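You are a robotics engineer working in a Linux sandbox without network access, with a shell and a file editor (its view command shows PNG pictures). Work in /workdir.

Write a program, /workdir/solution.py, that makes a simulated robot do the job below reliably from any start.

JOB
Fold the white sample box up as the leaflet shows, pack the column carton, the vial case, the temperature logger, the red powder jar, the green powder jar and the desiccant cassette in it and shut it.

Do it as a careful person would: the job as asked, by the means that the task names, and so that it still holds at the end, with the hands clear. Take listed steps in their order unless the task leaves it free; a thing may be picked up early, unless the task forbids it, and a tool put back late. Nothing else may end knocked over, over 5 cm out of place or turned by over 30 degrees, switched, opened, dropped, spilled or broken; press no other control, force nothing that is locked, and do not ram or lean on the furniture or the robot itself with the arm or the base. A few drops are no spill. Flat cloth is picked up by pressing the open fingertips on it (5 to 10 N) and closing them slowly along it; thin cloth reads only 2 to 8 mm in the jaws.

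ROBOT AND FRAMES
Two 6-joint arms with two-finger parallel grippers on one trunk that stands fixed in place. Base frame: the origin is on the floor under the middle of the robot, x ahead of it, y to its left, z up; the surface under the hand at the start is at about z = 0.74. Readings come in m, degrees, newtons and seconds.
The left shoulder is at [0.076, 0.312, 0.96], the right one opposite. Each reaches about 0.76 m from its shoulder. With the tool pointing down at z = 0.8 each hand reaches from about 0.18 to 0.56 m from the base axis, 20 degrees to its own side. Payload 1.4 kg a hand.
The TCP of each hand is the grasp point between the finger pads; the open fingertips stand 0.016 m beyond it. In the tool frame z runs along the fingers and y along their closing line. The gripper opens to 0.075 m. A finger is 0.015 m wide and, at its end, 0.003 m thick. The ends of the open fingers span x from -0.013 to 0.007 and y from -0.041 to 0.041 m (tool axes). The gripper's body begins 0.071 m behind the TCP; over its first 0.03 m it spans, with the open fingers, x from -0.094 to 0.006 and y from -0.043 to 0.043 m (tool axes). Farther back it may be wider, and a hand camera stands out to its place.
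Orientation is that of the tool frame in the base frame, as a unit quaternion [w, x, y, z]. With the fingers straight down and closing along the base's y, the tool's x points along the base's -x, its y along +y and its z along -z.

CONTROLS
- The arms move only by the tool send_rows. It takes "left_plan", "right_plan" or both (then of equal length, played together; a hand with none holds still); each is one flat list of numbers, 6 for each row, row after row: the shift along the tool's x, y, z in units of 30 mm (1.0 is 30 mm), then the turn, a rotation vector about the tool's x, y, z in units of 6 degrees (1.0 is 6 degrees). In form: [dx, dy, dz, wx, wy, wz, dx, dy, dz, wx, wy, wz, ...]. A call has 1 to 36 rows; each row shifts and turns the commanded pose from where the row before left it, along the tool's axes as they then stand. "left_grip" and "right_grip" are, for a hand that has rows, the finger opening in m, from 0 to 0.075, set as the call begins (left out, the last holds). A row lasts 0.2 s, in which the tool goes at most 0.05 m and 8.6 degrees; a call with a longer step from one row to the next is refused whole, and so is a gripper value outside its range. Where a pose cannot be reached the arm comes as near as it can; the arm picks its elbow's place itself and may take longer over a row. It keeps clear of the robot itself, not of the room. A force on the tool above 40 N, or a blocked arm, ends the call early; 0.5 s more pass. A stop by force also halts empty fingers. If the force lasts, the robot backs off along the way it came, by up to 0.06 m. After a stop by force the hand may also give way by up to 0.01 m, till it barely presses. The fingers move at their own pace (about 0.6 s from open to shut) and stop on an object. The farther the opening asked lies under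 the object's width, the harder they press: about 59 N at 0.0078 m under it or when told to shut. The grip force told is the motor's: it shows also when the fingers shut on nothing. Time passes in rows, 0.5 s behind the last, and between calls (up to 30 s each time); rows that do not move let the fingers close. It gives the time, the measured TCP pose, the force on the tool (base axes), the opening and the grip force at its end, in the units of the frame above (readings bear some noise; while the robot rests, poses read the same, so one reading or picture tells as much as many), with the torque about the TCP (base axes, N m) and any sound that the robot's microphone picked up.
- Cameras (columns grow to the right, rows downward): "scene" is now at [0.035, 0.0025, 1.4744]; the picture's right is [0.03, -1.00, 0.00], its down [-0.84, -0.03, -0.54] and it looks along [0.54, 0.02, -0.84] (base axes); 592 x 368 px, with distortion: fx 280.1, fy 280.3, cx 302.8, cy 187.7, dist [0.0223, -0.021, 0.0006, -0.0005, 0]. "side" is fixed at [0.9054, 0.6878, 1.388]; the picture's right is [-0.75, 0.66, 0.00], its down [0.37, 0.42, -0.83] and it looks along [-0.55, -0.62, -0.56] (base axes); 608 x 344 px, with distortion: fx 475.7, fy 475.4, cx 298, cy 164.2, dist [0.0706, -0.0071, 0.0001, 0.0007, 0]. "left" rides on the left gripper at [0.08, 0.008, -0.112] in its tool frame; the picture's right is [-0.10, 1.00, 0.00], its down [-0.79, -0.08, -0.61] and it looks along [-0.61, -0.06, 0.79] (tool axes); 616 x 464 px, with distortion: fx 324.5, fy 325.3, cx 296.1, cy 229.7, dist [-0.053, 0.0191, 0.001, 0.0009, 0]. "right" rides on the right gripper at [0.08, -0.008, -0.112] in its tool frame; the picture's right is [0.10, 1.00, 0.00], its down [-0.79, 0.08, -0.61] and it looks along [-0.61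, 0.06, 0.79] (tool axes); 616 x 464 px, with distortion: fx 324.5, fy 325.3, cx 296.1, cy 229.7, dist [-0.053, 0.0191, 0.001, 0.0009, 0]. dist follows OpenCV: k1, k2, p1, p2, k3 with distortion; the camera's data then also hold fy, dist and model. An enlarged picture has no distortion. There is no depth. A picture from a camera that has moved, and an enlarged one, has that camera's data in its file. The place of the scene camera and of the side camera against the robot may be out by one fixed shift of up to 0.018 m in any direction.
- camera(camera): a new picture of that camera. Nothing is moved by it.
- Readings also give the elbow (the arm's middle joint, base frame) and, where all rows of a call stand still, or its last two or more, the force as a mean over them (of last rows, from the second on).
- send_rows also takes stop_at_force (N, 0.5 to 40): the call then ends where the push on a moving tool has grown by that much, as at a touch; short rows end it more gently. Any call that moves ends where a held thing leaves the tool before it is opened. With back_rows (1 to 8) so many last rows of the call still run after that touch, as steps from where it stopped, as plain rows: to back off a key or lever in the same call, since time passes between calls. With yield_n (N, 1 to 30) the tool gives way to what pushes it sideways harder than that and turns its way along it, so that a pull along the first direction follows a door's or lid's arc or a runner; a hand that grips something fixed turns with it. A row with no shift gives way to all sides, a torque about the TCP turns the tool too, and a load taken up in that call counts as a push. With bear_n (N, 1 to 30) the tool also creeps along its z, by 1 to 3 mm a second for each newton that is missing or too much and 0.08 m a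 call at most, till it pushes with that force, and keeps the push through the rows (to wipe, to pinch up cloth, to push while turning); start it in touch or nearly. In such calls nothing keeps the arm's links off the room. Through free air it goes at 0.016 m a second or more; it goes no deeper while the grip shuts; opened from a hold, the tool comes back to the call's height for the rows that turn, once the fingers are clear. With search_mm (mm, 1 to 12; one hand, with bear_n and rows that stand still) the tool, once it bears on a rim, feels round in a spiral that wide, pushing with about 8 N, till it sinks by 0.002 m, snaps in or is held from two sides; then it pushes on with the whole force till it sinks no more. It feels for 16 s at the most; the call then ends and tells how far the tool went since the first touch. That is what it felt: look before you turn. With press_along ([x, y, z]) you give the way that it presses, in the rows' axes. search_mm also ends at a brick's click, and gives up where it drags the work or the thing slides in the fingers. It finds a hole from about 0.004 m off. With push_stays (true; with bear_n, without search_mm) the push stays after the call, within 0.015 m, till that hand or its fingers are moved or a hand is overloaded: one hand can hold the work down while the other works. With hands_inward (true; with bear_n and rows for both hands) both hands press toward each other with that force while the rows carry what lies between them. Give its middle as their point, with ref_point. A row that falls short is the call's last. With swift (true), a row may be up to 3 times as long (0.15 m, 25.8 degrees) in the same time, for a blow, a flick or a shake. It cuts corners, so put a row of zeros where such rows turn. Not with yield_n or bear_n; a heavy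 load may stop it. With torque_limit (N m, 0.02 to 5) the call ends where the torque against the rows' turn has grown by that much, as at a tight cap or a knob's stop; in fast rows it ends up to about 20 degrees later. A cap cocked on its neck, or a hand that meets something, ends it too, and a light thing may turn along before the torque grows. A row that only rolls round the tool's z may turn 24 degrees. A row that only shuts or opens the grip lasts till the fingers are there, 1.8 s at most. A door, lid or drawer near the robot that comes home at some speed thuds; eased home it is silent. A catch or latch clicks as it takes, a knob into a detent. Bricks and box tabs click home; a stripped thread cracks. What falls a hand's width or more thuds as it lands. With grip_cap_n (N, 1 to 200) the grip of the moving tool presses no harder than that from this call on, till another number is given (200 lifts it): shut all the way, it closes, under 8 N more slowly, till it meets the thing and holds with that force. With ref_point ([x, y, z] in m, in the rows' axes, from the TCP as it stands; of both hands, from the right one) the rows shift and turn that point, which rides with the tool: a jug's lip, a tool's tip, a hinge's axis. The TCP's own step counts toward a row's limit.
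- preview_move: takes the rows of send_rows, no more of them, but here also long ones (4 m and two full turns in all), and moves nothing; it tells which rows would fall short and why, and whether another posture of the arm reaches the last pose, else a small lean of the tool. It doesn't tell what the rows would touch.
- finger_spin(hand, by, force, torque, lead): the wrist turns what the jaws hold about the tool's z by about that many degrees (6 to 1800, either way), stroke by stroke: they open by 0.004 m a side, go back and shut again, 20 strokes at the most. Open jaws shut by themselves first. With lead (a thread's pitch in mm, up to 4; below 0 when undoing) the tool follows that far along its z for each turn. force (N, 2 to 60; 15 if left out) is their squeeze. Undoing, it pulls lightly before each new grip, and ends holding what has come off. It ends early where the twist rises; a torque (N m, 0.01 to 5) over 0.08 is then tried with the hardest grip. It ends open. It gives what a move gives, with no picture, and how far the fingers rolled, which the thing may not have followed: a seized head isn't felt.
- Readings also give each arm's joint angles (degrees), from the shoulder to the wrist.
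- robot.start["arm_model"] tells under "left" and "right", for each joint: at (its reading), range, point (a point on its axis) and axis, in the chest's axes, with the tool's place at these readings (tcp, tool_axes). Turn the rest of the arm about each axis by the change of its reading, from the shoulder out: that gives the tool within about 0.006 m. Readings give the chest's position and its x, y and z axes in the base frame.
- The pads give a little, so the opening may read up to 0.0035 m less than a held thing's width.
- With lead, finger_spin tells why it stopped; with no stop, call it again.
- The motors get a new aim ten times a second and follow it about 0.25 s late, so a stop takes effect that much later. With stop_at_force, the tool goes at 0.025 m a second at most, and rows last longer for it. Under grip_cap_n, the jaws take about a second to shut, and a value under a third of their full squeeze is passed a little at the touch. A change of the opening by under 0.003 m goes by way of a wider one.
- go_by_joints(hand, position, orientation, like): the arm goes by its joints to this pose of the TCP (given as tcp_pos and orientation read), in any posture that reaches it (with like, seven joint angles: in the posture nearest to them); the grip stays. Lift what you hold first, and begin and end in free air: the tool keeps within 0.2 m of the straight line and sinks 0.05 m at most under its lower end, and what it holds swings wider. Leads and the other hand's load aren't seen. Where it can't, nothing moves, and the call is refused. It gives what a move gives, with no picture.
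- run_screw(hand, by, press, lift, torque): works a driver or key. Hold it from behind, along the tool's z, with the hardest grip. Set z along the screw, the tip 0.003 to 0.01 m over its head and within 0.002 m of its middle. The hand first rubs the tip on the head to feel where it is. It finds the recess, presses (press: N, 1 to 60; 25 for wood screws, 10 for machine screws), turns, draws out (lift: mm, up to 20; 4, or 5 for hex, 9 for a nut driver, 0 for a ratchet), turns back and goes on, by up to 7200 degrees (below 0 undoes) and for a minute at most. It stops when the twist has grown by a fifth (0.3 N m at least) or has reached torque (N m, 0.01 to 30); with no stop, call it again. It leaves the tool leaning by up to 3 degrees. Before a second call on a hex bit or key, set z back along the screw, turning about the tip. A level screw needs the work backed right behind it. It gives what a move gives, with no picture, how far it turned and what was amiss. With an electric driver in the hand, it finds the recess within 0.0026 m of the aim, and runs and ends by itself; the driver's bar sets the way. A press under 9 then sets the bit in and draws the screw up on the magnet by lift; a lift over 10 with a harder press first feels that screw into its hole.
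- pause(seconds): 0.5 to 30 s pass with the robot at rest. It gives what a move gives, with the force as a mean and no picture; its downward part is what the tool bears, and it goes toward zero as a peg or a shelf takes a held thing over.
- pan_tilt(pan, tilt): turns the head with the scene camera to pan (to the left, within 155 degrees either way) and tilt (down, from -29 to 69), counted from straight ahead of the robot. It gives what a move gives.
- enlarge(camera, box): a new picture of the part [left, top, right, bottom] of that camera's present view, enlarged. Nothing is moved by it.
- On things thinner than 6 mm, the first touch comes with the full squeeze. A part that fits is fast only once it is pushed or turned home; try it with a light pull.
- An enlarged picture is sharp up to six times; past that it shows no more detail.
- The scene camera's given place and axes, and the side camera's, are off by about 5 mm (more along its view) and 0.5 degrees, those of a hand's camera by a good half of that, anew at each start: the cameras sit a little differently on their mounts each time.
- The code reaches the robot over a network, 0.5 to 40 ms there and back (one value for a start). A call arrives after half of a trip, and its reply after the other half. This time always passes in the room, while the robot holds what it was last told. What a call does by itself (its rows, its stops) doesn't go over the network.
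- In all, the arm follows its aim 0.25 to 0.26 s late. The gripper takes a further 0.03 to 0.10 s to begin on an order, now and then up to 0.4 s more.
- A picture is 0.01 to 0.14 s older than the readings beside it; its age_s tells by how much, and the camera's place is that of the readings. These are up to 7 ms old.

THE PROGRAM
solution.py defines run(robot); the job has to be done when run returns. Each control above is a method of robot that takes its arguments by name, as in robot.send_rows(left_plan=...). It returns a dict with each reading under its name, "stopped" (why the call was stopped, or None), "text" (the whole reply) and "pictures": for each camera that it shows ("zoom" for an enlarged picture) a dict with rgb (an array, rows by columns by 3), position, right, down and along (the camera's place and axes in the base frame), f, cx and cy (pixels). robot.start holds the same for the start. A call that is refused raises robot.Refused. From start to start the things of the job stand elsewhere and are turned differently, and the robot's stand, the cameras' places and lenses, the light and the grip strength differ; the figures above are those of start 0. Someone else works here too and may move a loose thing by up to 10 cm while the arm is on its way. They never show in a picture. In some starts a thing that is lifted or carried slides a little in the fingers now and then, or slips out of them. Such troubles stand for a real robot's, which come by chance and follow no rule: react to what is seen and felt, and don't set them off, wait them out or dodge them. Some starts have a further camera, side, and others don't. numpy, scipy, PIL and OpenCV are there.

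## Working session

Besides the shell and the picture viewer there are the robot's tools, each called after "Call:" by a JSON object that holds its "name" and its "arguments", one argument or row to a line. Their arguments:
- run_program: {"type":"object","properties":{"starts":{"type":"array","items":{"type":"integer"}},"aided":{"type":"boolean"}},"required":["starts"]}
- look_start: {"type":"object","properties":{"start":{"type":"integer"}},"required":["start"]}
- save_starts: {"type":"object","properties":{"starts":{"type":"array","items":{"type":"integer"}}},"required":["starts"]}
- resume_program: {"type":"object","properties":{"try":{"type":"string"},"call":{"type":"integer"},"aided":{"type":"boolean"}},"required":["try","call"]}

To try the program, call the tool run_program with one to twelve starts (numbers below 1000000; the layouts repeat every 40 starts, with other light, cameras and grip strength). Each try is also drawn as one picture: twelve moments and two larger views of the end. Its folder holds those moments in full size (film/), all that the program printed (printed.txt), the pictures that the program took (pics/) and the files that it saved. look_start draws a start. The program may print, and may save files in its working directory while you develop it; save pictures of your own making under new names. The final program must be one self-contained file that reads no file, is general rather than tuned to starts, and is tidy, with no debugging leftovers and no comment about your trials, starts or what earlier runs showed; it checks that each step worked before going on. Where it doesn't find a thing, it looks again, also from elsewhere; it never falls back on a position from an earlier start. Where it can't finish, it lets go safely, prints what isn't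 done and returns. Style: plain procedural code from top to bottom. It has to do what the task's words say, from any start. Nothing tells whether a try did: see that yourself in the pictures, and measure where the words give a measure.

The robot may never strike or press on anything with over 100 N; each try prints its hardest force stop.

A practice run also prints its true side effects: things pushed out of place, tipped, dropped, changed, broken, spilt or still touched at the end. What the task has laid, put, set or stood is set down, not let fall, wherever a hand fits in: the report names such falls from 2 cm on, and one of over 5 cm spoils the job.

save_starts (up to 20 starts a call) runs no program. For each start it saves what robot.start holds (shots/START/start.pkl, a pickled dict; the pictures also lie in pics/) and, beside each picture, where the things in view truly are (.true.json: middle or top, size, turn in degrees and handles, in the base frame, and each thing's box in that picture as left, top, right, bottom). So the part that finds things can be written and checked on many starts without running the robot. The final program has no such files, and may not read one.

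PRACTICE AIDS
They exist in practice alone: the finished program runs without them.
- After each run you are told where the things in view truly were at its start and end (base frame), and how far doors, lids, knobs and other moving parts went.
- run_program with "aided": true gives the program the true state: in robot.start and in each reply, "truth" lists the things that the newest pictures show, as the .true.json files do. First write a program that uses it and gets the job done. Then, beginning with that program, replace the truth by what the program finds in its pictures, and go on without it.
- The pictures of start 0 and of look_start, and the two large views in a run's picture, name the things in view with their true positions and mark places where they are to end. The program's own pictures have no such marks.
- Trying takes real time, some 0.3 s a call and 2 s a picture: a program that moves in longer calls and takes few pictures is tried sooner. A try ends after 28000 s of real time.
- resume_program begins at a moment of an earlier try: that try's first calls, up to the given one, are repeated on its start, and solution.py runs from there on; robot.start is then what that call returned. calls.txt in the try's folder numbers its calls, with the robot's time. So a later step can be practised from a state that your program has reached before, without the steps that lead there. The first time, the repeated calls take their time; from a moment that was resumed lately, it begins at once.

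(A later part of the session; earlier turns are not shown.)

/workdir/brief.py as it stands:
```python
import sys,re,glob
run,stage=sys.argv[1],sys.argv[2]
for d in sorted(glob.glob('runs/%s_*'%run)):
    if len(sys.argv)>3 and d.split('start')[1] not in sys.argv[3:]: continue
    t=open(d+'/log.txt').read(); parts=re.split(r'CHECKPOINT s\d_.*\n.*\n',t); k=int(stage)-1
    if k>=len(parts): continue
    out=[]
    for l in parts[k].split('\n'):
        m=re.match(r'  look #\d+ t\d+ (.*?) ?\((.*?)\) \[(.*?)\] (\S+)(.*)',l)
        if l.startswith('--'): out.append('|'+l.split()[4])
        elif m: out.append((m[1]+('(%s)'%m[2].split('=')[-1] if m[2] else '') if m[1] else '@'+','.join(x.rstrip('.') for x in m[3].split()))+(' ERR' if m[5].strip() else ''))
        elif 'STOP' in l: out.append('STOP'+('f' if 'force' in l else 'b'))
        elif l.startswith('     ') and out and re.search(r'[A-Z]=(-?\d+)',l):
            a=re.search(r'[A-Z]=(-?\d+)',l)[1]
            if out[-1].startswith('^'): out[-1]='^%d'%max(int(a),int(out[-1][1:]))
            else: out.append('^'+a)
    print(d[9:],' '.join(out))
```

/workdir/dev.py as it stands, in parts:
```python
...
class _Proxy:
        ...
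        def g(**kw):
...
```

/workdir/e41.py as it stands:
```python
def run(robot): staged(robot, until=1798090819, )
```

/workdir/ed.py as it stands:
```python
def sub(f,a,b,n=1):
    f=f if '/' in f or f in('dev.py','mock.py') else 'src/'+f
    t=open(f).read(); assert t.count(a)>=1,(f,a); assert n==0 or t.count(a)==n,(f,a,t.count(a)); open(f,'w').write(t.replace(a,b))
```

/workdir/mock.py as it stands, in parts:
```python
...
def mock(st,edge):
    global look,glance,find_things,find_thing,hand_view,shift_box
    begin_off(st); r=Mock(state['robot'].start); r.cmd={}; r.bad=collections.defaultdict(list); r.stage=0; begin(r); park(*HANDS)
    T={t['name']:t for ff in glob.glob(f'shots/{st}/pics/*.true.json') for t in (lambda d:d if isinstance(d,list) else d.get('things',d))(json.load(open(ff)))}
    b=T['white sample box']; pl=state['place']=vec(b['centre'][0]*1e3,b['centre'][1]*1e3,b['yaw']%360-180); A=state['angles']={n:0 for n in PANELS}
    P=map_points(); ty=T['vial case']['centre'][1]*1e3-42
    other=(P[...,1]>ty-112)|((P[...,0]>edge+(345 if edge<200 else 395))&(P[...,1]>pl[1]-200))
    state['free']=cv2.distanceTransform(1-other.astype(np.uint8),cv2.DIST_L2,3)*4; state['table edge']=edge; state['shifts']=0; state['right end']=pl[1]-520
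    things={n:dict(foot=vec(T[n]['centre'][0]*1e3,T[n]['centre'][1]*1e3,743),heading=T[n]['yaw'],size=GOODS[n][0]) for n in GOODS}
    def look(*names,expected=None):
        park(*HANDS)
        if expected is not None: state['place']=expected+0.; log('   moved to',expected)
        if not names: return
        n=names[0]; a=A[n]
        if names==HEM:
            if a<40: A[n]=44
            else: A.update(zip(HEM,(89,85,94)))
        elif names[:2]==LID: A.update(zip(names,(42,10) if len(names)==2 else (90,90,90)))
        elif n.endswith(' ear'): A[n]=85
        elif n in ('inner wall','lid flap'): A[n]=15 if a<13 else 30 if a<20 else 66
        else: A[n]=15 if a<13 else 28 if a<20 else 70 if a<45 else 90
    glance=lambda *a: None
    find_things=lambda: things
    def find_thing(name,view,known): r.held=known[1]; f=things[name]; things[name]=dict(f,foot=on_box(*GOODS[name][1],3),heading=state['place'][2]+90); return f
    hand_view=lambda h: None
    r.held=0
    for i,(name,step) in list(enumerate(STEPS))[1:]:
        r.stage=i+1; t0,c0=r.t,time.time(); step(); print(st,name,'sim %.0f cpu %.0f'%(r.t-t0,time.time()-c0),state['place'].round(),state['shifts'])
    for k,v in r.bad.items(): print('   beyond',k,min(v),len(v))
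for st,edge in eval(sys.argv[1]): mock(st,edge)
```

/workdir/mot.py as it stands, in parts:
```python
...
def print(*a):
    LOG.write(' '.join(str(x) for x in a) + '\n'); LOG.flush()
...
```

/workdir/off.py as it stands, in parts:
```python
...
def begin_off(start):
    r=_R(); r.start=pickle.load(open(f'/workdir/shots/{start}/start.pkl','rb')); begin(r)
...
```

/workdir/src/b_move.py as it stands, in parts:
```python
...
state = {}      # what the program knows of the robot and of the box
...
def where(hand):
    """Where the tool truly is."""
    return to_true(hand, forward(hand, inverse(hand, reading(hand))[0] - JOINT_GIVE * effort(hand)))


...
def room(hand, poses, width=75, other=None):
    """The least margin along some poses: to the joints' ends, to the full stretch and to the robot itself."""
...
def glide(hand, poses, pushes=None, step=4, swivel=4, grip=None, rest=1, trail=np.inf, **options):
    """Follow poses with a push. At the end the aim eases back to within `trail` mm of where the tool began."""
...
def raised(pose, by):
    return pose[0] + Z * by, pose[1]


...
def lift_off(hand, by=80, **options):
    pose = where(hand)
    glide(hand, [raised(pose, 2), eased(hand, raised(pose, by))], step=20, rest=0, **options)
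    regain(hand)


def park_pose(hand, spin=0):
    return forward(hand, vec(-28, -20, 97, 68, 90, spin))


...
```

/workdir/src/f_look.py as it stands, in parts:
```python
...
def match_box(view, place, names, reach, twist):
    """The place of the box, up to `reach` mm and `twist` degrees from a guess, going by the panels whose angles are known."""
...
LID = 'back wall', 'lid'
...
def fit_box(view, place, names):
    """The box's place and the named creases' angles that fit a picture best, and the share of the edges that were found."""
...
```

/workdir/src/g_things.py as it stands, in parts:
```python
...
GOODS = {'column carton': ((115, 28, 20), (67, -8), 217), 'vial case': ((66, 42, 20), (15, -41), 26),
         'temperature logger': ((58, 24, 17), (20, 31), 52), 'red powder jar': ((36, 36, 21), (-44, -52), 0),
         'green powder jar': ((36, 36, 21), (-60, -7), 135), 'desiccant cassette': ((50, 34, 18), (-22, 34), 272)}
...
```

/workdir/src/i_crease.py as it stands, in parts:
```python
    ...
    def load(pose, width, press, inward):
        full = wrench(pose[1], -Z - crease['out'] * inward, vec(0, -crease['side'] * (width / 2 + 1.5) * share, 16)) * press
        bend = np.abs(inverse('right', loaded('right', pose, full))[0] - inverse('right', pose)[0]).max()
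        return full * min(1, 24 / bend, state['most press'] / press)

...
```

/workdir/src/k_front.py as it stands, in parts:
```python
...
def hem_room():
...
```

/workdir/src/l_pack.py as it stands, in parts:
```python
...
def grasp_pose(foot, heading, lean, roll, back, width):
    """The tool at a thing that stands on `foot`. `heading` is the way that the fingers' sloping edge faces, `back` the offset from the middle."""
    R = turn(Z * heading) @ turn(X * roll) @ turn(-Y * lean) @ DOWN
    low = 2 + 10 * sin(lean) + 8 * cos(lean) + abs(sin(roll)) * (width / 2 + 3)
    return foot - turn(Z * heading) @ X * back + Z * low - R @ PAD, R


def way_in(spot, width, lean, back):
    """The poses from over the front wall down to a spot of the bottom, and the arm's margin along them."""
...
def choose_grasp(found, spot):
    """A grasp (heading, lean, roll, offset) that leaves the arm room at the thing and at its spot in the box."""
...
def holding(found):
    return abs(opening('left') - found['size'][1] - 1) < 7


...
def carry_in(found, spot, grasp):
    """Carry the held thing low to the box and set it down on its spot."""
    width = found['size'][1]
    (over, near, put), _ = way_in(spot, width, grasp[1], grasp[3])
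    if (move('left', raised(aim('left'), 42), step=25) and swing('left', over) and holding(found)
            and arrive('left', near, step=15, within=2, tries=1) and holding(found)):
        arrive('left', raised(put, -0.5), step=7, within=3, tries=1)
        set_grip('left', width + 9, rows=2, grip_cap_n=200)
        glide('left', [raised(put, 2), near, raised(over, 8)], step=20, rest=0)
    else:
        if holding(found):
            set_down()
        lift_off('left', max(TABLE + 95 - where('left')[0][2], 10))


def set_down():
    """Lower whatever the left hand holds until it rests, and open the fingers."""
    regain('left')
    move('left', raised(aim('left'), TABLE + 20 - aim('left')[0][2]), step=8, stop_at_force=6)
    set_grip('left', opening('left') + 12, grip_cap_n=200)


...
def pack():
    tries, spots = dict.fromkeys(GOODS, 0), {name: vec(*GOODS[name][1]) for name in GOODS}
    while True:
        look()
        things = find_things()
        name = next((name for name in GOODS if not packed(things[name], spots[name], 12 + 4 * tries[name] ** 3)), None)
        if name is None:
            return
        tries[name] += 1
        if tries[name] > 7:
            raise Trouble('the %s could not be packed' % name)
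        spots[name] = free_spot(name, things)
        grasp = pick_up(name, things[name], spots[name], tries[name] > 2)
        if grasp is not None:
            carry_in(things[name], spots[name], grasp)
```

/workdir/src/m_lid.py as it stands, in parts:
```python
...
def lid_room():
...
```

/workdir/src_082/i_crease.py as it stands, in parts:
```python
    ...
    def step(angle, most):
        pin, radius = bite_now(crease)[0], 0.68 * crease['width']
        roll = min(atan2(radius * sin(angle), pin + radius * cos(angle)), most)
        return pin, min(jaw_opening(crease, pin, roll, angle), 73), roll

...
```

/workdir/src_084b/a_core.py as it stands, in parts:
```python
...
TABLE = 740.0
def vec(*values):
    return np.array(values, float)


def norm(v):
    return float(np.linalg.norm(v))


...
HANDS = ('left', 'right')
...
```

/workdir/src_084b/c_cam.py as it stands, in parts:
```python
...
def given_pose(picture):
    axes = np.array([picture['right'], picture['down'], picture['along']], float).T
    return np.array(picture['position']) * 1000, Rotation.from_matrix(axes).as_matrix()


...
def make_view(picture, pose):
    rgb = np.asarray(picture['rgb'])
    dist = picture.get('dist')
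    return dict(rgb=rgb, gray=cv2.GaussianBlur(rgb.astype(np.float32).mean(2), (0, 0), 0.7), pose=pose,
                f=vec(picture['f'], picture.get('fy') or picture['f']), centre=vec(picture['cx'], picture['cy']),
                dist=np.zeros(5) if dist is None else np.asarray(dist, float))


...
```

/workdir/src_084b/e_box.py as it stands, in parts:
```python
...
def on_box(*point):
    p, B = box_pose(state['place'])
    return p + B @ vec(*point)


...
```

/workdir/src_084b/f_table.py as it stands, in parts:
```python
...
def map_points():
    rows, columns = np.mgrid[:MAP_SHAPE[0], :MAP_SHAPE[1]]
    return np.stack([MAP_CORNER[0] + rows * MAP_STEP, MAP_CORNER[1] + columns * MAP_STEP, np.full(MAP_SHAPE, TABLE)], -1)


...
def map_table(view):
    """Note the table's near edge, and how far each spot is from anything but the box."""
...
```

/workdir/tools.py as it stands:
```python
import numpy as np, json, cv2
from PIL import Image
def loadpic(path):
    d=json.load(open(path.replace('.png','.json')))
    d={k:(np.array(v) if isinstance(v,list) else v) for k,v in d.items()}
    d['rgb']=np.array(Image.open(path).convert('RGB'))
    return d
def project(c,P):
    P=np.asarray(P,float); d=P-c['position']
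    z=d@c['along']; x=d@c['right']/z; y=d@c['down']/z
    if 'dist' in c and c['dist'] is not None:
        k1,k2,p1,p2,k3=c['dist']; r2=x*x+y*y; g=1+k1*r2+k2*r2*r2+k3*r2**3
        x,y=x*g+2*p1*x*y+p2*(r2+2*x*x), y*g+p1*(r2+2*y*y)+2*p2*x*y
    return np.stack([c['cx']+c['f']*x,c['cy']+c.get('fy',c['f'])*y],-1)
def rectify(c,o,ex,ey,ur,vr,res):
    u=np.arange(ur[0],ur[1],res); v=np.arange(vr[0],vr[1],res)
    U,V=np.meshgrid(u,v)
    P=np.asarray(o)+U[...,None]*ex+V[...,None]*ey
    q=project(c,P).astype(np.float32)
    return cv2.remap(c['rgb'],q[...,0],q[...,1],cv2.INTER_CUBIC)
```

```bash
cd /workdir; cat > ed3.py <<'E'
from ed import sub
sub('l_pack.py','''    """Carry the held thing low to the box and set it down on its spot."""''','''    """Carry the held thing low to the box and set it down on its spot. False if it didn't get there."""''')
sub('l_pack.py','''        glide('left', [raised(put, 2), near, raised(over, 8)], step=20, rest=0)
    else:
        if holding(found):
            set_down()
        lift_off('left', max(TABLE + 95 - where('left')[0][2], 10))
''','''        glide('left', [raised(put, 2), near, raised(over, 8)], step=20, rest=0)
        return True
    if holding(found):
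        set_down()
    lift_off('left', max(TABLE + 95 - where('left')[0][2], 10))
    return False
''')
sub('l_pack.py','''    tries, spots = dict.fromkeys(GOODS, 0), {name: vec(*GOODS[name][1]) for name in GOODS}
''','''    tries, slack, spots = dict.fromkeys(GOODS, 0), dict.fromkeys(GOODS, 0), {name: vec(*GOODS[name][1]) for name in GOODS}
''')
sub('l_pack.py','''spots[name], 12 + 4 * tries[name] ** 3))''','''spots[name], slack[name]))''')
sub('l_pack.py','''        if grasp is not None:
            carry_in(things[name], spots[name], grasp)
''','''        put_down = grasp is not None and carry_in(things[name], spots[name], grasp)
        slack[name] = np.inf if tries[name] > 3 else put_down * (8 + 8 * tries[name])
''')
s=open('mock.py').read()
a=s.index("    P=map_points(); ty="); b=s.index("    things={n:dict")
s=s[:a]+"""    state['shifts']=0; state['right end']=pl[1]-520
    P=map_points(); ty=T['vial case']['centre'][1]*1e3-42
    if edge is None:
        pic=r.start['pictures']['scene']; keep=state['reply']; state['reply']=r.start; map_table(make_view(pic,given_pose(pic))); state['reply']=keep; edge=state['table edge']
    other=(P[...,1]>ty-112)|((P[...,0]>edge+(345 if edge<200 else 395))&(P[...,1]>pl[1]-200))
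    state['free']=cv2.distanceTransform(1-other.astype(np.uint8),cv2.DIST_L2,3)*4; state['table edge']=edge
"""+s[b:]
s=s.replace("def find_thing(name,view,known): r.held=known[1]; f=things[name]; things[name]=dict(f,foot=on_box(*GOODS[name][1],3),heading=state['place'][2]+90); return f",
"""def find_thing(name,view):
        if r.stage==8: return None
        f=things[name]; r.held=f['size'][1]; g=choose_grasp(f,vec(*GOODS[name][1])); P=grasp_pose(f['foot'],*g,f['size'][1]+20)
        notes.append('%s %d/%d/%d:%.0f,%.0f'%(name[:3],g[0],g[1],g[2],room('left',[P,raised(P,45)],f['size'][1]+25),way_in(vec(*GOODS[name][1]),f['size'][1],g[1],g[3])[1]))
        things[name]=dict(f,foot=on_box(*GOODS[name][1],3),heading=state['place'][2]+90); return f
    notes=[]; globals()['box_view']=lambda *a: None""")
s=s.replace("step(); print(st,name,'sim %.0f cpu %.0f'%(r.t-t0,time.time()-c0),state['place'].round(),state['shifts'])","step(); out.append('%s%s'%(state['place'].round().astype(int).tolist(),'' if i not in (3,5) else '=%.0f'%(hem_room() if i==3 else lid_room())) if i in (1,3,4,5) else '')")
s=s.replace("    r.held=0\n","    r.held=0; out=[]\n").replace("    for k,v in r.bad.items()","    print(st,'edge',edge,'tray',round(ty),*out,'shifts',state['shifts']); print('     ',' '.join(n for n in notes if min(map(float,n.split(':')[1].split(',')))<9 or '/0:' not in n))\n    for k,v in r.bad.items()")
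s=s.replace("for st,edge in eval(sys.argv[1]): mock(st,edge)","for st in eval(sys.argv[1]):\n    try: mock(st,None)\n    except Trouble as e: print(st,'TROUBLE',e,state['place'],state['table edge'])")
open('mock.py','w').write(s)
E
python3 ed3.py; export OMP_NUM_THREADS=1; (time python3 mock.py "range(0,20,2)") > m0.txt 2>&1 & (python3 mock.py "range(1,20,2)") > m1.txt 2>&1; wait; cat m0.txt m1.txt
```

```text
0 edge 312.0 tray 155 [404, -228, -24]  [392, -200, -16]=10 [380, -116, 8] [380, -116, 8]=10   shifts 6
      col -91/18/12:26,23
2 edge 192.0 tray 102 [356, -312, -16]  [368, -200, -8]=14 [404, -172, -8] [392, -144, -8]=16   shifts 6
      
4 edge 304.0 tray 165 [392, -256, 16]  [392, -200, -16]=10 [368, -116, 8] [368, -116, 8]=11   shifts 6
      
6 edge 312.0 tray 98 [404, -284, 16]  [392, -200, -16]=10 [404, -116, 0] [404, -116, 0]=15   shifts 6
      col -86/26/6:23,27
8 edge 260.0 tray 252 [404, -200, 21]  [380, -172, -8]=9 [380, -172, 8] [380, -88, 8]=17   shifts 4
      
10 edge 252.0 tray 101 [380, -228, 0]  [380, -228, 0]=2 [368, -200, 8] [380, -144, -8]=17   shifts 3
      
12 edge 204.0 tray 264 [387, -58, -33]  [368, -200, -8]=14 [404, -172, -8] [404, -60, 0]=18   shifts 5
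      
14 edge 252.0 tray 204 [416, -228, -1]  [368, -200, -8]=14 [368, -200, 8] [380, -88, 0]=18   shifts 5
      
16 edge 204.0 tray 170 [394, -183, -10]  [368, -200, -8]=14 [404, -172, -8] [392, -144, -8]=16   shifts 5
      
18 edge 260.0 tray 199 [416, -256, 14]  [368, -200, -8]=14 [380, -172, 8] [392, -144, -8]=16   shifts 4
      

real	3m51.113s
user	3m47.327s
sys	0m0.208s
1 edge 204.0 tray 156 [371, -174, -16]  [371, -174, -16]=15 [404, -172, -8] [392, -144, -8]=16   shifts 3
      
3 edge 272.0 tray 104 [431, -240, 2]  [368, -200, -8]=14 [392, -116, 8] [392, -116, 8]=9   shifts 3
      
5 edge 252.0 tray 152 [416, -256, 1]  [368, -200, -8]=14 [368, -200, 8] [380, -144, -8]=17   shifts 4
      
7 edge 256.0 tray 162 [380, -228, 0]  [380, -228, 0]=2 [380, -172, 8] [392, -144, -8]=16   shifts 3
      
9 edge 192.0 tray 109 [380, -256, 2]  [368, -200, -8]=14 [404, -172, -8] [392, -144, -8]=16   shifts 5
      
11 edge 192.0 tray 202 [380, -312, 11]  [368, -200, -8]=14 [404, -172, -8] [404, -116, -8]=18   shifts 5
      des 78/8/0:8,19
13 edge 208.0 tray 54 [368, -284, -19]  [368, -200, -8]=14 [404, -172, -8] [356, -172, -8]=11   shifts 5
      des -100/26/0:3,46
15 edge 304.0 tray 62 [392, -284, 24]  [380, -200, -8]=8 [404, -144, 0] [404, -144, 0]=9   shifts 5
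      col -87/26/6:15,20
17 edge 268.0 tray 149 [380, -200, -8]  [368, -200, -8]=14 [356, -172, 16] [368, -116, 0]=18   shifts 5
      
19 edge 256.0 tray 212 [380, -172, -8]  [380, -172, -8]=9 [380, -172, 8] [380, -88, 0]=18   shifts 3
      
```

```bash
cd /workdir; cat > t26.py <<'E'
from off import *
import sys,time
begin_off(17)
for h in HANDS:
    p,R=park_pose(h); q=Rotation.from_matrix(R).as_quat(); state['reply'][h+'_tcp_pos']=p/1000; state['reply'][h+'_orientation']=np.roll(q,1); state['command'][h]=p,R
state['table edge']=150
for st in (0,2,4,10,12,13,14,16,18,19):
    out=[]
    for f in sorted(glob.glob(f'runs/084_start{st}/looks/0*.pkl')):
        L=pickle.load(open(f,'rb')); names=L['names']
        if names[:2]!=LID: continue
        state['angles']=dict(L['before']); state['place']=L['place']; t=time.time()
        seen=[n[:3] for n in GOODS if (lambda r:r and norm(r['foot']-on_box(0,0,0))<130)(find_thing(n,L['view']))]
        if seen: names=LID
        pl,A,sh=fit_box(L['view'],match_box(L['view'],L['place'],names,32,6),names)
        T={x['name'][17:]:x['now'] for x in L['truth'] if 'now' in x}
        out.append('%s %s %s %.2f %.0fs'%(' '.join(n[:7]+'=%.0f'%A[n]+('(%.0f)'%T[n] if n in T else '') for n in names),[round(L['angles'][n]) for n in names],len(seen),sh,time.time()-t))
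    print(st,' | '.join(out))
E
python3 t26.py
```

```text
0 back wa=45(41) lid=-2(4) [45, -2] 0 0.32 3s | back wa=90(88) lid=89(95) lid fla=85 [89, 90, 91] 0 0.36 3s
2 back wa=40(34) lid=9(19) [40, 9] 0 0.32 2s | back wa=92(88) lid=90(94) lid fla=90 [92, 90, 90] 0 0.38 3s
4 back wa=45(41) lid=0(5) [45, 0] 0 0.35 3s | back wa=94(88) lid=88(94) lid fla=90 [94, 88, 90] 0 0.38 3s
10 back wa=45(41) lid=0(6) [45, 0] 0 0.35 3s | back wa=90(87) lid=90(91) lid fla=88 [88, 90, 88] 0 0.37 3s
12 back wa=45(41) lid=-1(4) [45, -1] 0 0.27 3s | back wa=95(88) lid=88 lid fla=94 [92, 88, 86] 0 0.34 3s
13 back wa=45(41) lid=-3(4) [45, -3] 0 0.32 3s | back wa=85(88) lid=94(94) lid fla=90 [85, 94, 90] 0 0.31 3s
14 back wa=45 lid=-2(5) [45, -2] 0 0.24 3s | back wa=95 lid=88 lid fla=88 [95, 88, 87] 0 0.34 3s
16 back wa=35(29) lid=16(25) [35, 16] 0 0.26 3s | back wa=97(87) lid=84(94) lid fla=82 [90, 91, 86] 0 0.34 3s
18 back wa=45(41) lid=-2(5) [45, -2] 0 0.28 3s | back wa=50(51) lid=45(46) [95, 90] 6 0.21 3s
19 back wa=45(41) lid=-2(5) [45, -2] 0 0.36 3s | back wa=92(88) lid=90(94) lid fla=86 [94, 86, 90] 0 0.40 3s
```

```bash
cd /workdir; cat > t27.py <<'E'
import pickle,glob,sys,numpy as np
for st in sys.argv[2:]:
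    last={}
    for f in sorted(glob.glob(f'runs/{sys.argv[1]}_start{st}/looks/0*.pkl')):
        L=pickle.load(open(f,'rb'))
        for t in L['truth']:
            if 'sample box' in t['name'] or 'centre' not in t or any(k in t['name'] for k in ('jar','case','carton','logger','cassette')): continue
            p=np.array(t['centre'][:2])*1000
            if t['name'] in last and np.linalg.norm(p-last[t['name']])>2: print(st,f[-8:-4],t['name'],(p-last[t['name']]).round(),L['place'].round(),L['names'])
            last[t['name']]=p
E
python3 t27.py 084 0 2 4 7 10 12 13 14 15 16 18 19; python3 brief.py 084 5 14;  awk '/CHECKPOINT s4_/{f=1} f' runs/084_start14/log.txt | grep "make room"
```

```text
2 0350 folded teal scrub top [17.  5.] [ 392. -200.    0.] ()
2 0363 folded teal scrub top [-17.  -5.] [ 387. -201.    0.] ('near wing',)
2 0440 folded teal scrub top [17.  5.] [ 388. -202.   -0.] ('lid flap',)
2 0453 folded teal scrub top [-17.  -5.] [ 388. -205.   -0.] ('lid flap',)
2 0463 folded teal scrub top [17.  5.] [ 356. -116.    0.] ()
2 0483 folded teal scrub top [-17.  -5.] [ 359. -118.   -0.] ('back wall', 'lid')
2 0483 folded teal scrub top [17.  5.] [ 359. -118.   -0.] ('back wall', 'lid')
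2 0484 folded teal scrub top [-17.  -5.] [ 358. -117.   -1.] ()
2 0484 folded teal scrub top [17.  5.] [ 358. -117.   -1.] ()
2 0499 folded teal scrub top [-17.  -5.] [ 358. -117.   -1.] ()
2 0499 folded teal scrub top [17.  5.] [ 358. -117.   -1.] ()
2 0515 folded teal scrub top [-17.  -5.] [ 361. -117.   -1.] ()
2 0515 folded teal scrub top [17.  5.] [ 361. -117.   -1.] ()
2 0529 folded teal scrub top [-17.  -5.] [ 361. -117.   -1.] ()
2 0529 folded teal scrub top [17.  5.] [ 361. -117.   -1.] ()
2 0546 folded teal scrub top [-17.  -5.] [ 360. -117.   -1.] ()
2 0546 folded teal scrub top [17.  5.] [ 360. -117.   -1.] ()
2 0562 folded teal scrub top [-17.  -5.] [ 360. -117.   -1.] ()
2 0562 folded teal scrub top [17.  5.] [ 360. -117.   -1.] ()
2 0578 folded teal scrub top [-17.  -5.] [ 360. -117.   -1.] ()
2 0578 folded teal scrub top [17.  5.] [ 360. -117.   -1.] ()
2 0600 folded teal scrub top [-17.  -5.] [ 360. -117.   -1.] ('back wall', 'lid', 'lid flap')
2 0600 folded teal scrub top [17.  5.] [ 360. -117.   -1.] ('back wall', 'lid', 'lid flap')
10 0047 folded teal scrub top [17.  5.] [ 456. -224.  -10.] ('near wall',)
10 0059 folded teal scrub top [-17.  -5.] [ 454. -224.  -10.] ('near wall',)
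10 0059 folded teal scrub top [17.  5.] [ 454. -224.  -10.] ('near wall',)
10 0072 folded teal scrub top [-17.  -5.] [ 454. -224.  -10.] ('near wall',)
10 0072 folded teal scrub top [17.  5.] [ 454. -224.  -10.] ('near wall',)
10 0093 folded teal scrub top [-17.  -5.] [ 380. -256.  -16.] ('near wall', 'near front ear', 'near back ear')
10 0376 folded teal scrub top [17.  5.] [ 404. -144.    0.] ()
10 0389 folded teal scrub top [-17.  -5.] [ 403. -147.   -1.] ('near wing',)
10 0389 folded teal scrub top [17.  5.] [ 403. -147.   -1.] ('near wing',)
10 0403 folded teal scrub top [-17.  -5.] [ 402. -148.   -1.] ('near wing',)
10 0403 folded teal scrub top [17.  5.] [ 402. -148.   -1.] ('near wing',)
10 0415 folded teal scrub top [-17.  -5.] [ 402. -148.   -1.] ('near wing',)
10 0415 folded teal scrub top [17.  5.] [ 402. -148.   -1.] ('near wing',)
10 0428 folded teal scrub top [-17.  -5.] [ 402. -148.   -1.] ('far wing',)
10 0652 folded teal scrub top [17.  5.] [ 356. -148.   -0.] ('back wall', 'lid', 'lid flap')
13 0233 folded teal scrub top [17.  5.] [ 252. -259.   -8.] ('far wall', 'far front ear', 'far back ear')
13 0243 folded teal scrub top [-17.  -5.] [ 344. -256.   -8.] ()
13 0263 folded teal scrub top [17.  5.] [ 368. -256.   -8.] ()
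13 0273 folded teal scrub top [-17.  -5.] [ 368. -254.   -8.] ('near front ear',)
13 0409 folded teal scrub top [17.  5.] [ 380. -200.   -8.] ()
13 0448 folded teal scrub top [-17.  -5.] [ 386. -196.   -8.] ('front wall', 'wall top', 'inner wall')
13 0448 folded teal scrub top [17.  5.] [ 386. -196.   -8.] ('front wall', 'wall top', 'inner wall')
13 0449 folded teal scrub top [-17.  -5.] [ 386. -196.   -8.] ('front wall', 'wall top', 'inner wall')
13 0449 folded teal scrub top [17.  5.] [ 386. -196.   -8.] ('front wall', 'wall top', 'inner wall')
13 0450 folded teal scrub top [-17.  -5.] [481. -45. -15.] ('front wall', 'wall top', 'inner wall')
13 0450 folded teal scrub top [17.  5.] [481. -45. -15.] ('front wall', 'wall top', 'inner wall')
13 0461 folded teal scrub top [-17.  -5.] [ 380. -200.   -8.] ()
13 0461 folded teal scrub top [17.  5.] [ 380. -200.   -8.] ()
13 0503 folded teal scrub top [-17.  -5.] [ 384. -188.   -7.] ('front wall', 'wall top', 'inner wall')
13 0503 folded teal scrub top [17.  5.] [ 384. -188.   -7.] ('front wall', 'wall top', 'inner wall')
13 0511 folded teal scrub top [-17.  -5.] [ 392. -200.    0.] ()
13 0511 folded teal scrub top [17.  5.] [ 392. -200.    0.] ()
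13 0524 folded teal scrub top [-17.  -5.] [ 390. -196.    0.] ('near wing',)
13 0524 folded teal scrub top [17.  5.] [ 390. -196.    0.] ('near wing',)
13 0536 folded teal scrub top [-17.  -5.] [ 389. -198.   -1.] ('near wing',)
13 0536 folded teal scrub top [17.  5.] [ 389. -198.   -1.] ('near wing',)
13 0549 folded teal scrub top [-17.  -5.] [ 388. -198.   -1.] ('near wing',)
13 0549 folded teal scrub top [17.  5.] [ 388. -198.   -1.] ('near wing',)
13 0561 folded teal scrub top [-17.  -5.] [ 388. -198.   -1.] ('near wing',)
13 0561 folded teal scrub top [17.  5.] [ 388. -198.   -1.] ('near wing',)
13 0574 folded teal scrub top [-17.  -5.] [ 388. -198.   -1.] ('far wing',)
13 0574 folded teal scrub top [17.  5.] [ 388. -198.   -1.] ('far wing',)
13 0586 folded teal scrub top [-17.  -5.] [ 388. -198.   -1.] ('far wing',)
13 0586 folded teal scrub top [17.  5.] [ 388. -198.   -1.] ('far wing',)
13 0599 folded teal scrub top [-17.  -5.] [ 390. -198.   -0.] ('far wing',)
13 0599 folded teal scrub top [17.  5.] [ 390. -198.   -0.] ('far wing',)
13 0611 folded teal scrub top [-17.  -5.] [ 387. -198.   -1.] ('far wing',)
13 0611 folded teal scrub top [17.  5.] [ 387. -198.   -1.] ('far wing',)
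13 0624 folded teal scrub top [-17.  -5.] [ 388. -198.   -1.] ('lid flap',)
13 0624 folded teal scrub top [17.  5.] [ 388. -198.   -1.] ('lid flap',)
13 0637 folded teal scrub top [-17.  -5.] [ 388. -198.   -1.] ('lid flap',)
13 0637 folded teal scrub top [17.  5.] [ 388. -198.   -1.] ('lid flap',)
13 0648 folded teal scrub top [-17.  -5.] [ 320. -172.    8.] ()
13 0648 folded teal scrub top [17.  5.] [ 320. -172.    8.] ()
13 0668 folded teal scrub top [-17.  -5.] [ 320. -174.    8.] ('back wall', 'lid')
13 0668 folded teal scrub top [17.  5.] [ 320. -174.    8.] ('back wall', 'lid')
13 0669 folded teal scrub top [-17.  -5.] [ 320. -175.    8.] ()
13 0669 folded teal scrub top [17.  5.] [ 320. -175.    8.] ()
13 0687 folded teal scrub top [-17.  -5.] [ 320. -175.    8.] ()
13 0687 folded teal scrub top [17.  5.] [ 320. -175.    8.] ()
13 0705 folded teal scrub top [-17.  -5.] [ 320. -175.    8.] ()
13 0705 folded teal scrub top [17.  5.] [ 320. -175.    8.] ()
13 0722 folded teal scrub top [-17.  -5.] [ 320. -175.    8.] ()
13 0722 folded teal scrub top [17.  5.] [ 320. -175.    8.] ()
13 0739 folded teal scrub top [-17.  -5.] [ 320. -175.    8.] ()
13 0739 folded teal scrub top [17.  5.] [ 320. -175.    8.] ()
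13 0757 folded teal scrub top [-17.  -5.] [ 320. -175.    8.] ()
13 0757 folded teal scrub top [17.  5.] [ 320. -175.    8.] ()
13 0762 folded teal scrub top [-17.  -5.] [ 320. -176.    8.] ()
13 0762 folded teal scrub top [17.  5.] [ 320. -176.    8.] ()
13 0767 folded teal scrub top [-17.  -5.] [ 320. -176.    8.] ()
13 0767 folded teal scrub top [17.  5.] [ 320. -176.    8.] ()
13 0772 folded teal scrub top [-17.  -5.] [ 320. -176.    8.] ()
13 0772 folded teal scrub top [17.  5.] [ 320. -176.    8.] ()
13 0777 folded teal scrub top [-17.  -5.] [ 320. -176.    8.] ()
13 0777 folded teal scrub top [17.  5.] [ 320. -176.    8.] ()
13 0782 folded teal scrub top [-17.  -5.] [ 320. -176.    8.] ()
13 0782 folded teal scrub top [17.  5.] [ 320. -176.    8.] ()
13 0784 folded teal scrub top [-17.  -5.] [ 320. -176.    8.] ()
13 0784 folded teal scrub top [17.  5.] [ 320. -176.    8.] ()
13 0805 folded teal scrub top [-17.  -5.] [ 320. -176.    8.] ('back wall', 'lid', 'lid flap')
13 0805 folded teal scrub top [17.  5.] [ 320. -176.    8.] ('back wall', 'lid', 'lid flap')
14 0585 steel sample tray [ 3. 19.] [397.  -0.  -1.] ('lid flap',)
15 0047 folded teal scrub top [17.  5.] [ 470. -281.   17.] ('near wall',)
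15 0060 folded teal scrub top [-17.  -5.] [ 472. -281.   17.] ('near wall',)
15 0060 folded teal scrub top [17.  5.] [ 472. -281.   17.] ('near wall',)
15 0072 folded teal scrub top [-17.  -5.] [ 472. -281.   17.] ('near wall',)
15 0072 folded teal scrub top [17.  5.] [ 472. -281.   17.] ('near wall',)
15 0081 folded teal scrub top [-17.  -5.] [ 481. -280.   16.] ('near wall',)
15 0081 folded teal scrub top [17.  5.] [ 481. -280.   16.] ('near wall',)
15 0088 folded teal scrub top [-17.  -5.] [ 440. -284.   15.] ()
15 0088 folded teal scrub top [17.  5.] [ 440. -284.   15.] ()
15 0101 folded teal scrub top [-17.  -5.] [ 455. -282.   16.] ('near wall',)
16 0559 folded teal scrub top [17.  5.] [ 364. -118.   -0.] ()
16 0577 folded teal scrub top [-17.  -5.] [ 370. -118.   -1.] ()
16 0577 folded teal scrub top [17.  5.] [ 370. -118.   -1.] ()
16 0594 folded teal scrub top [-17.  -5.] [ 370. -118.   -1.] ()
16 0594 folded teal scrub top [17.  5.] [ 370. -118.   -1.] ()
16 0610 folded teal scrub top [-17.  -5.] [ 370. -118.   -1.] ()
16 0610 folded teal scrub top [17.  5.] [ 370. -118.   -1.] ()
16 0626 folded teal scrub top [-17.  -5.] [ 370. -117.   -1.] ()
16 0626 folded teal scrub top [17.  5.] [ 370. -117.   -1.] ()
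16 0640 folded teal scrub top [-17.  -5.] [ 370. -117.   -1.] ()
16 0640 folded teal scrub top [17.  5.] [ 370. -117.   -1.] ()
16 0663 folded teal scrub top [-17.  -5.] [ 370. -117.   -1.] ('back wall', 'lid', 'lid flap')
start14 @403,-147,0 |1 ^24 nW=11(12) |1 ^60 nW=27(30) |1 ^131 nW=74(74) |1 ^160 nW=95(94) |1 ^28 fW=13(14) |1 ^54 fW=24(26) |1 ^126 fW=72(72) |1 ^156 fW=92(91) |-1 ^45 LF=13(20) |-1 ^81 LF=52(46) |-1 ^64 LF=52(46) |-1 ^61 LF=52(46) |-1 ^60 LF=52(45) |-1 ^69 LF=52(46) |-1 ^66 STOPf ^45 LF=50(45) |-1 ^57 LF=38(37) |-1 ^117 LF=68(66)
  make room -15 [ 404. -144.    0.]
```

```bash
cd /workdir && wc -l src/*.py dev.py g.py && cat dev.py && cat g.py && cat mk.sh go.sh
```

```text
   117 src/a_core.py
   339 src/b_move.py
    87 src/c_cam.py
   208 src/d_blank.py
    57 src/e_box.py
   198 src/f_look.py
    55 src/f_table.py
    92 src/g_things.py
   114 src/h_shift.py
   220 src/i_crease.py
    68 src/j_ears.py
   145 src/k_front.py
   139 src/l_pack.py
   172 src/m_lid.py
    65 src/n_run.py
   153 dev.py
     1 g.py
  2230 total


# ================================================================ DEV ONLY
import pickle as _pk, time as _tm, os as _os, glob as _gl
np.set_printoptions(suppress=True, linewidth=200, precision=1)
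_LOG = open('log.txt', 'w')
def log(*a):
    _LOG.write(' '.join(str(x) for x in a) + '\n'); _LOG.flush()
_SHORT = {'right side': 'nS', 'left side': 'fS', 'right front ear': 'nFE', 'left front ear': 'fFE', 'right back ear': 'nBE', 'left back ear': 'fBE', 'front wall': 'F', 'wall top': 'T', 'inner wall': 'I', 'back wall': 'B', 'lid': 'L', 'right lid wing': 'nW', 'left lid wing': 'fW', 'lid flap': 'LF'}
_DEV = dict(end=_tm.time() + 600, calls=0, truth=[], pics=0)
class _Proxy:
    def __init__(self, robot):
        self._r = robot; self.start = robot.start; self.Refused = robot.Refused
        _DEV['truth'] = robot.start.get('truth') or []
    def __getattr__(self, name):
        f = getattr(self._r, name)
        def g(**kw):
            if _tm.time() > _DEV['end']: raise TimeoutError()
            try: r = f(**kw)
            except self.Refused as e:
                log('  REFUSED', name, e); raise
            finally: _DEV['calls'] += 1
            if r.get('truth'): _DEV['truth'] = r['truth']
            if name in ('send_rows', 'go_by_joints'):
                extra = [l for l in r['text'].split('\n') if not l.startswith(('stop', 't:', 'left_', 'right_', 'chest', 'head', 'left joints', 'right joints'))]
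                if extra: log('  #%d TEXT' % _DEV['calls'], extra)
                if r['stopped']: log('  #%d STOP' % _DEV['calls'], r['stopped'][11:70], 'of', len(kw.get('right_plan') or kw.get('left_plan') or []) // 6)
            return r
        return g
def true_place():
    for t in _DEV['truth']:
        if t['name'] == 'white sample box':
            return vec(t['centre'][0] * 1000, t['centre'][1] * 1000, (t['yaw']) % 360 - 180)
def true_angles():
    known = state.setdefault('_angles', {k: 0.0 for k in _SHORT.values()})
    known.update({_SHORT[t['name'][17:]]: t['now'] for t in _DEV['truth'] if 'now' in t and t['name'][17:] in _SHORT})
    return known
def tinfo():
    seen = [_SHORT.get(t['name'][17:]) for t in _DEV['truth']]
    out = ' '.join(('%s=%.0f' if kv[0] in seen else '%s~%.0f') % kv for kv in true_angles().items() if abs(kv[1]) > 0.6)
    for t in _DEV['truth']:
        if t['name'] == 'white sample box': out += ' box %s' % true_place() + (' tilt %s' % t['tilt'] if t['tilt'] else '')
    return out
def show(hand, tag='', local=(0, 0, 16)):
    c, B = box_pose(state['place']); p, R = where(hand); r = state['reply']; a = aim(hand)
    log('#%d' % _DEV['calls'], tag, hand[0], 'tip', B.T @ (p + R @ vec(*local) - c), 'lag', B.T @ (p - a[0]), B.T @ rotvec(R @ a[1].T), 'F', wrist_force(hand), 'o %.1f g %.0f |' % (opening(hand), r[hand + '_grip_force']), tinfo())
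def checkpoint(name):
    if name == 'front':
        _DEV['hems'] = _DEV.get('hems', 0) + 1
        if _DEV['hems'] > 4: raise TimeoutError()
    name += '%d' % _DEV['calls']
    _pk.dump(({k: v for k, v in state.items() if k not in ('robot', 'reply')}, _DEV['calls']), open('ck_%s.pkl' % name, 'wb'))
    log('CHECKPOINT', name, 't', state['reply']['t'])
def restore(robot, run, name):
    s, _DEV['calls'] = _pk.load(open('/workdir/runs/%s/ck_%s.pkl' % (run, name), 'rb'))
    state['push'] = {h: np.zeros(6) for h in HANDS}; state.update(s); state['push'] = {h: np.resize(np.append(v, np.zeros(3)), 6) for h, v in state['push'].items()}; state['robot'] = robot; state['reply'] = robot.start; state.setdefault('clicks', 0)
def snap(cam, pt=(0, 0, 0), half=150):
    c, B = box_pose(state['place']); P = c + B @ vec(*pt)
    if cam in HANDS: return state['robot'].camera(camera=cam)
    pts = P + np.array([[x, y, z] for x in (-1, 1) for y in (-1, 1) for z in (-0.3, 0.3)]) * half
    if cam == 'scene': return scene_view(pts)
    v = state['side']; q = project(v, pts); H, W = v['gray'].shape
    lo, hi = q.min(0), q.max(0); hw = min(max(hi[0] - lo[0], (hi[1] - lo[1]) * W / H) / 2 * 0.8, W / 2); hh = hw * H / W
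    m = np.clip((lo + hi) / 2, (hw, hh), (W - hw, H - hh))
    return state['robot'].enlarge(camera='side', box=[int(m[0] - hw), int(m[1] - hh), int(m[0] + hw), int(m[1] + hh)])
def at(pt, R, local=(0, 0, 16)):
    c, B = box_pose(state['place']); R = B @ R
    return c + B @ vec(*pt) - R @ vec(*local), R
def tool(spin, lean=0, toward=0):
    """box-frame orientation: spin about z, then top of the tool leans `lean` deg toward azimuth `toward`"""
    return turn(vec(-sin(toward), cos(toward), 0) * lean) @ turn(Z * spin) @ DOWN
def margin(hand, pose): return inverse(hand, to_read(hand, pose))[1]
def bx(v): return box_pose(state['place'])[1] @ vec(*v)
def tip(hand, local=(0, 0, 16)):
    c, B = box_pose(state['place']); p, R = where(hand); return B.T @ (p + R @ vec(*local) - c)
def wrist_force(hand):
    """sideways force that the tips exert, from the lag of the soft wrist joints (box axes)"""
    q = inverse(hand, reading(hand))[0]; dq = inverse(hand, state['command'][hand])[0] - q
    (p, R), pts, ax = chain(hand, q)
    J = np.cross(ax, (p + R @ Z * 16 - pts) / 1000); w = 1 / (np.radians(JOINT_LAG) * JOINT_STIFFNESS + 0.02)
    F = np.linalg.lstsq(J * w[:, None], np.radians(dq) * JOINT_STIFFNESS * w, rcond=None)[0]
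    return box_pose(state['place'])[1].T @ F
_LONG = dict(nS='near wall', fS='far wall', nFE='near front ear', fFE='far front ear', nBE='near back ear', fBE='far back ear', F='front wall', T='wall top', I='inner wall', B='back wall', L='lid', nW='near wing', fW='far wing', LF='lid flap')
def sync():
    if true_place() is not None: state['place'] = true_place() + (0, 0.7, 0.3)
    state['angles'] = {_LONG[k]: v for k, v in true_angles().items()}
def _unused(): pass
def record(kind, view, **more):
    n = _DEV['calls']; _os.makedirs('looks', exist_ok=True)
    _pk.dump(dict(kind=kind, view={k: v for k, v in view.items() if k != 'gray'}, before=dict(place=state['place'], angles=dict(state['angles'])), truth=_DEV['truth'],
                  known=dict(true_angles()), hands={h: where(h) for h in HANDS}, **more), open('looks/%04d.pkl' % n, 'wb'))
def sighted(view, place, names, found, angles, share):
    n = _DEV['calls']; _os.makedirs('looks', exist_ok=True)
    _pk.dump(dict(view={k: v for k, v in view.items() if k != 'gray'}, place=place, before=dict(state['angles']), names=names, found=found, angles=angles, truth=_DEV['truth']), open('looks/%04d.pkl' % n, 'wb'))
    short = {v: k for k, v in _LONG.items()}; tp = true_place()
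    log('  look #%d t%.0f' % (n, state['reply']['t']), ' '.join('%s=%.0f' % (short[k], angles[k]) for k in names), '(%s)' % fresh(' '.join(short[k] for k in names)), found.round(), '%.2f' % share,
        '' if tp is None or norm((found - tp) * vec(1, 1, 3)) < 4 else 'ERR %s' % (found - tp))
def true_thing(name):
    for t in _DEV['truth']:
        if t['name'] == name: return dict(foot=vec(t['centre'][0], t['centre'][1], t['foot_top_z'][0]) * 1000, heading=t['yaw'], size=GOODS[name][0])
def spotted(name, view, best):
    t, f = true_thing(name), best[1]; hand = 'hand' in view
    err = None if not (t and f) else vec(*(f['foot'] - t['foot'])[:2], (f['heading'] - t['heading'] + 90) % 180 - 90 if 'jar' not in name else 0)
    if hand or not f or (err is not None and norm(err) > 5) or f['size'] != GOODS[name][0]:
        _pk.dump(dict(view={k: v for k, v in view.items() if k != 'gray'}, name=name, truth=_DEV['truth'], place=state['place']), open('looks/t%04d%s.pkl' % (_DEV['calls'], name[:3]), 'wb'))
        log('  spot #%d' % _DEV['calls'], name[:5], 'hand' if hand else '', '%.1f' % best[0], err, f and f['size'] != GOODS[name][0] and 'SIDE' or '')
def peek(tag):
    log('  peek #%d' % _DEV['calls'], tag); _os.makedirs('looks', exist_ok=True); r = state['reply']
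    for cam in ('side', 'scene'):
        if cam in state:
            v = snap(cam, (0, 40, 50), 130); cv2.imwrite('looks/p%04d_%s.png' % (_DEV['calls'], cam), (v['rgb'] if 'rgb' in v else v['pictures']['zoom']['rgb'])[..., ::-1])
def say(tag): log('  ', tag, fresh('B L LF'), (true_place() - state['place']).round() if true_place() is not None else '', 'R', tip('right')[1:].round(), 'L', tip('left')[1:].round())
_DEV['trace'] = False
def trace(crease, tag):
    if tag[:2] == '--': log(tag, 'side', crease['side'], 'a%.0f' % crease['angle'], 'room %.0f' % bite_room(crease), 'P%.0f' % state['most press']); return
    short = {v: k for k, v in _LONG.items()}
    log('     %s d%.0f o%.0f r%.0f' % (tag[:8], *bite_now(crease)), 'f%.0f g%.0f' % (norm(force('right')), state['reply']['right_grip_force']), fresh(short[crease['name']]), '' if true_place() is None else 'b%.0f' % ((true_place() - state['place'])[:2] @ crease['out'][:2]))
def guarded(f):
    def run(robot):
        try: f(robot)
        except Exception as e:
            import traceback; log(traceback.format_exc()[-700:])
    return run
def fresh(keys):
    seen = [_SHORT.get(t['name'][17:]) for t in _DEV['truth']]; A = true_angles()
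    return ' '.join('%s=%.0f' % (k, A[k]) for k in keys.split() if k in seen)
def hemlog(y, z):
    w = opening('left'); t = tip('left', (6, -w / 2, 16)); R = box_axes().T @ where('left')[1]
    log('#%d' % _DEV['calls'], 'goal %.0f,%.0f at %.0f,%.0f,%.0f roll%.0f' % (y, z, t[0], t[1], t[2], atan2(-R[1, 2], -R[2, 2])), 'F', wrist_force('left').round(), 'o%.0f g%.0f' % (w, state['reply']['left_grip_force']), fresh('F T I nS fS nFE fFE'), (true_place() - state['place']).round() if true_place() is not None else '')
def earlog(side, end):
    log('   #%d' % _DEV['calls'], side, end, fresh('nS fS nFE fFE nBE fBE'), (true_place() - state['place']).round() if true_place() is not None else '')
def rlog(crease, tag):
    pin, w, roll = bite_now(crease)
    log('#%d' % _DEV['calls'], tag, 'd%.1f o%.1f r%.1f g%.0f' % (pin, w, roll, state['reply']['right_grip_force']), fresh('F T I nS fS nFE fFE'), (true_place() - state['place']).round() if true_place() is not None else '')
def staged(robot, ck=None, first=0, last=99, until=0):
    robot = _Proxy(robot); t0 = _tm.time(); _DEV['end'] = until
    if ck: restore(robot, *ck)
    else:
        begin(robot)
        if 'side' in robot.start['pictures']: pic = robot.start['pictures']['side']; state['side'] = make_view(pic, given_pose(pic))
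    for index, (name, step) in list(enumerate(STEPS))[first:last]:
        try: step()
        except TimeoutError:
            log('TIMEOUT in', name); return
        except Exception as e:
            import traceback
            log('TROUBLE', e, tinfo(), '' if isinstance(e, Trouble) else traceback.format_exc()[-900:]); checkpoint('trouble')
            if index in (0, 1, 3): return
            try: let_go_safely(); look()
            except TimeoutError: return
            except Exception as e: log('TROUBLE again', e)
        checkpoint('s%d_' % (index + 1)); log('   real %.0f cpu %.0f' % (_tm.time() - t0, _tm.process_time()))
    print('DONE')
run = guarded(run)
#!/bin/bash
cd /workdir; cat src/*.py dev.py "$@" g.py > solution.py; python3 -m py_compile solution.py
#!/bin/bash
# go.sh minutes [staged args]
echo "def run(robot): staged(robot, until=$(( $(date +%s) + 60*$1 )), $2)" > e41.py; ./mk.sh e41.py; date
```

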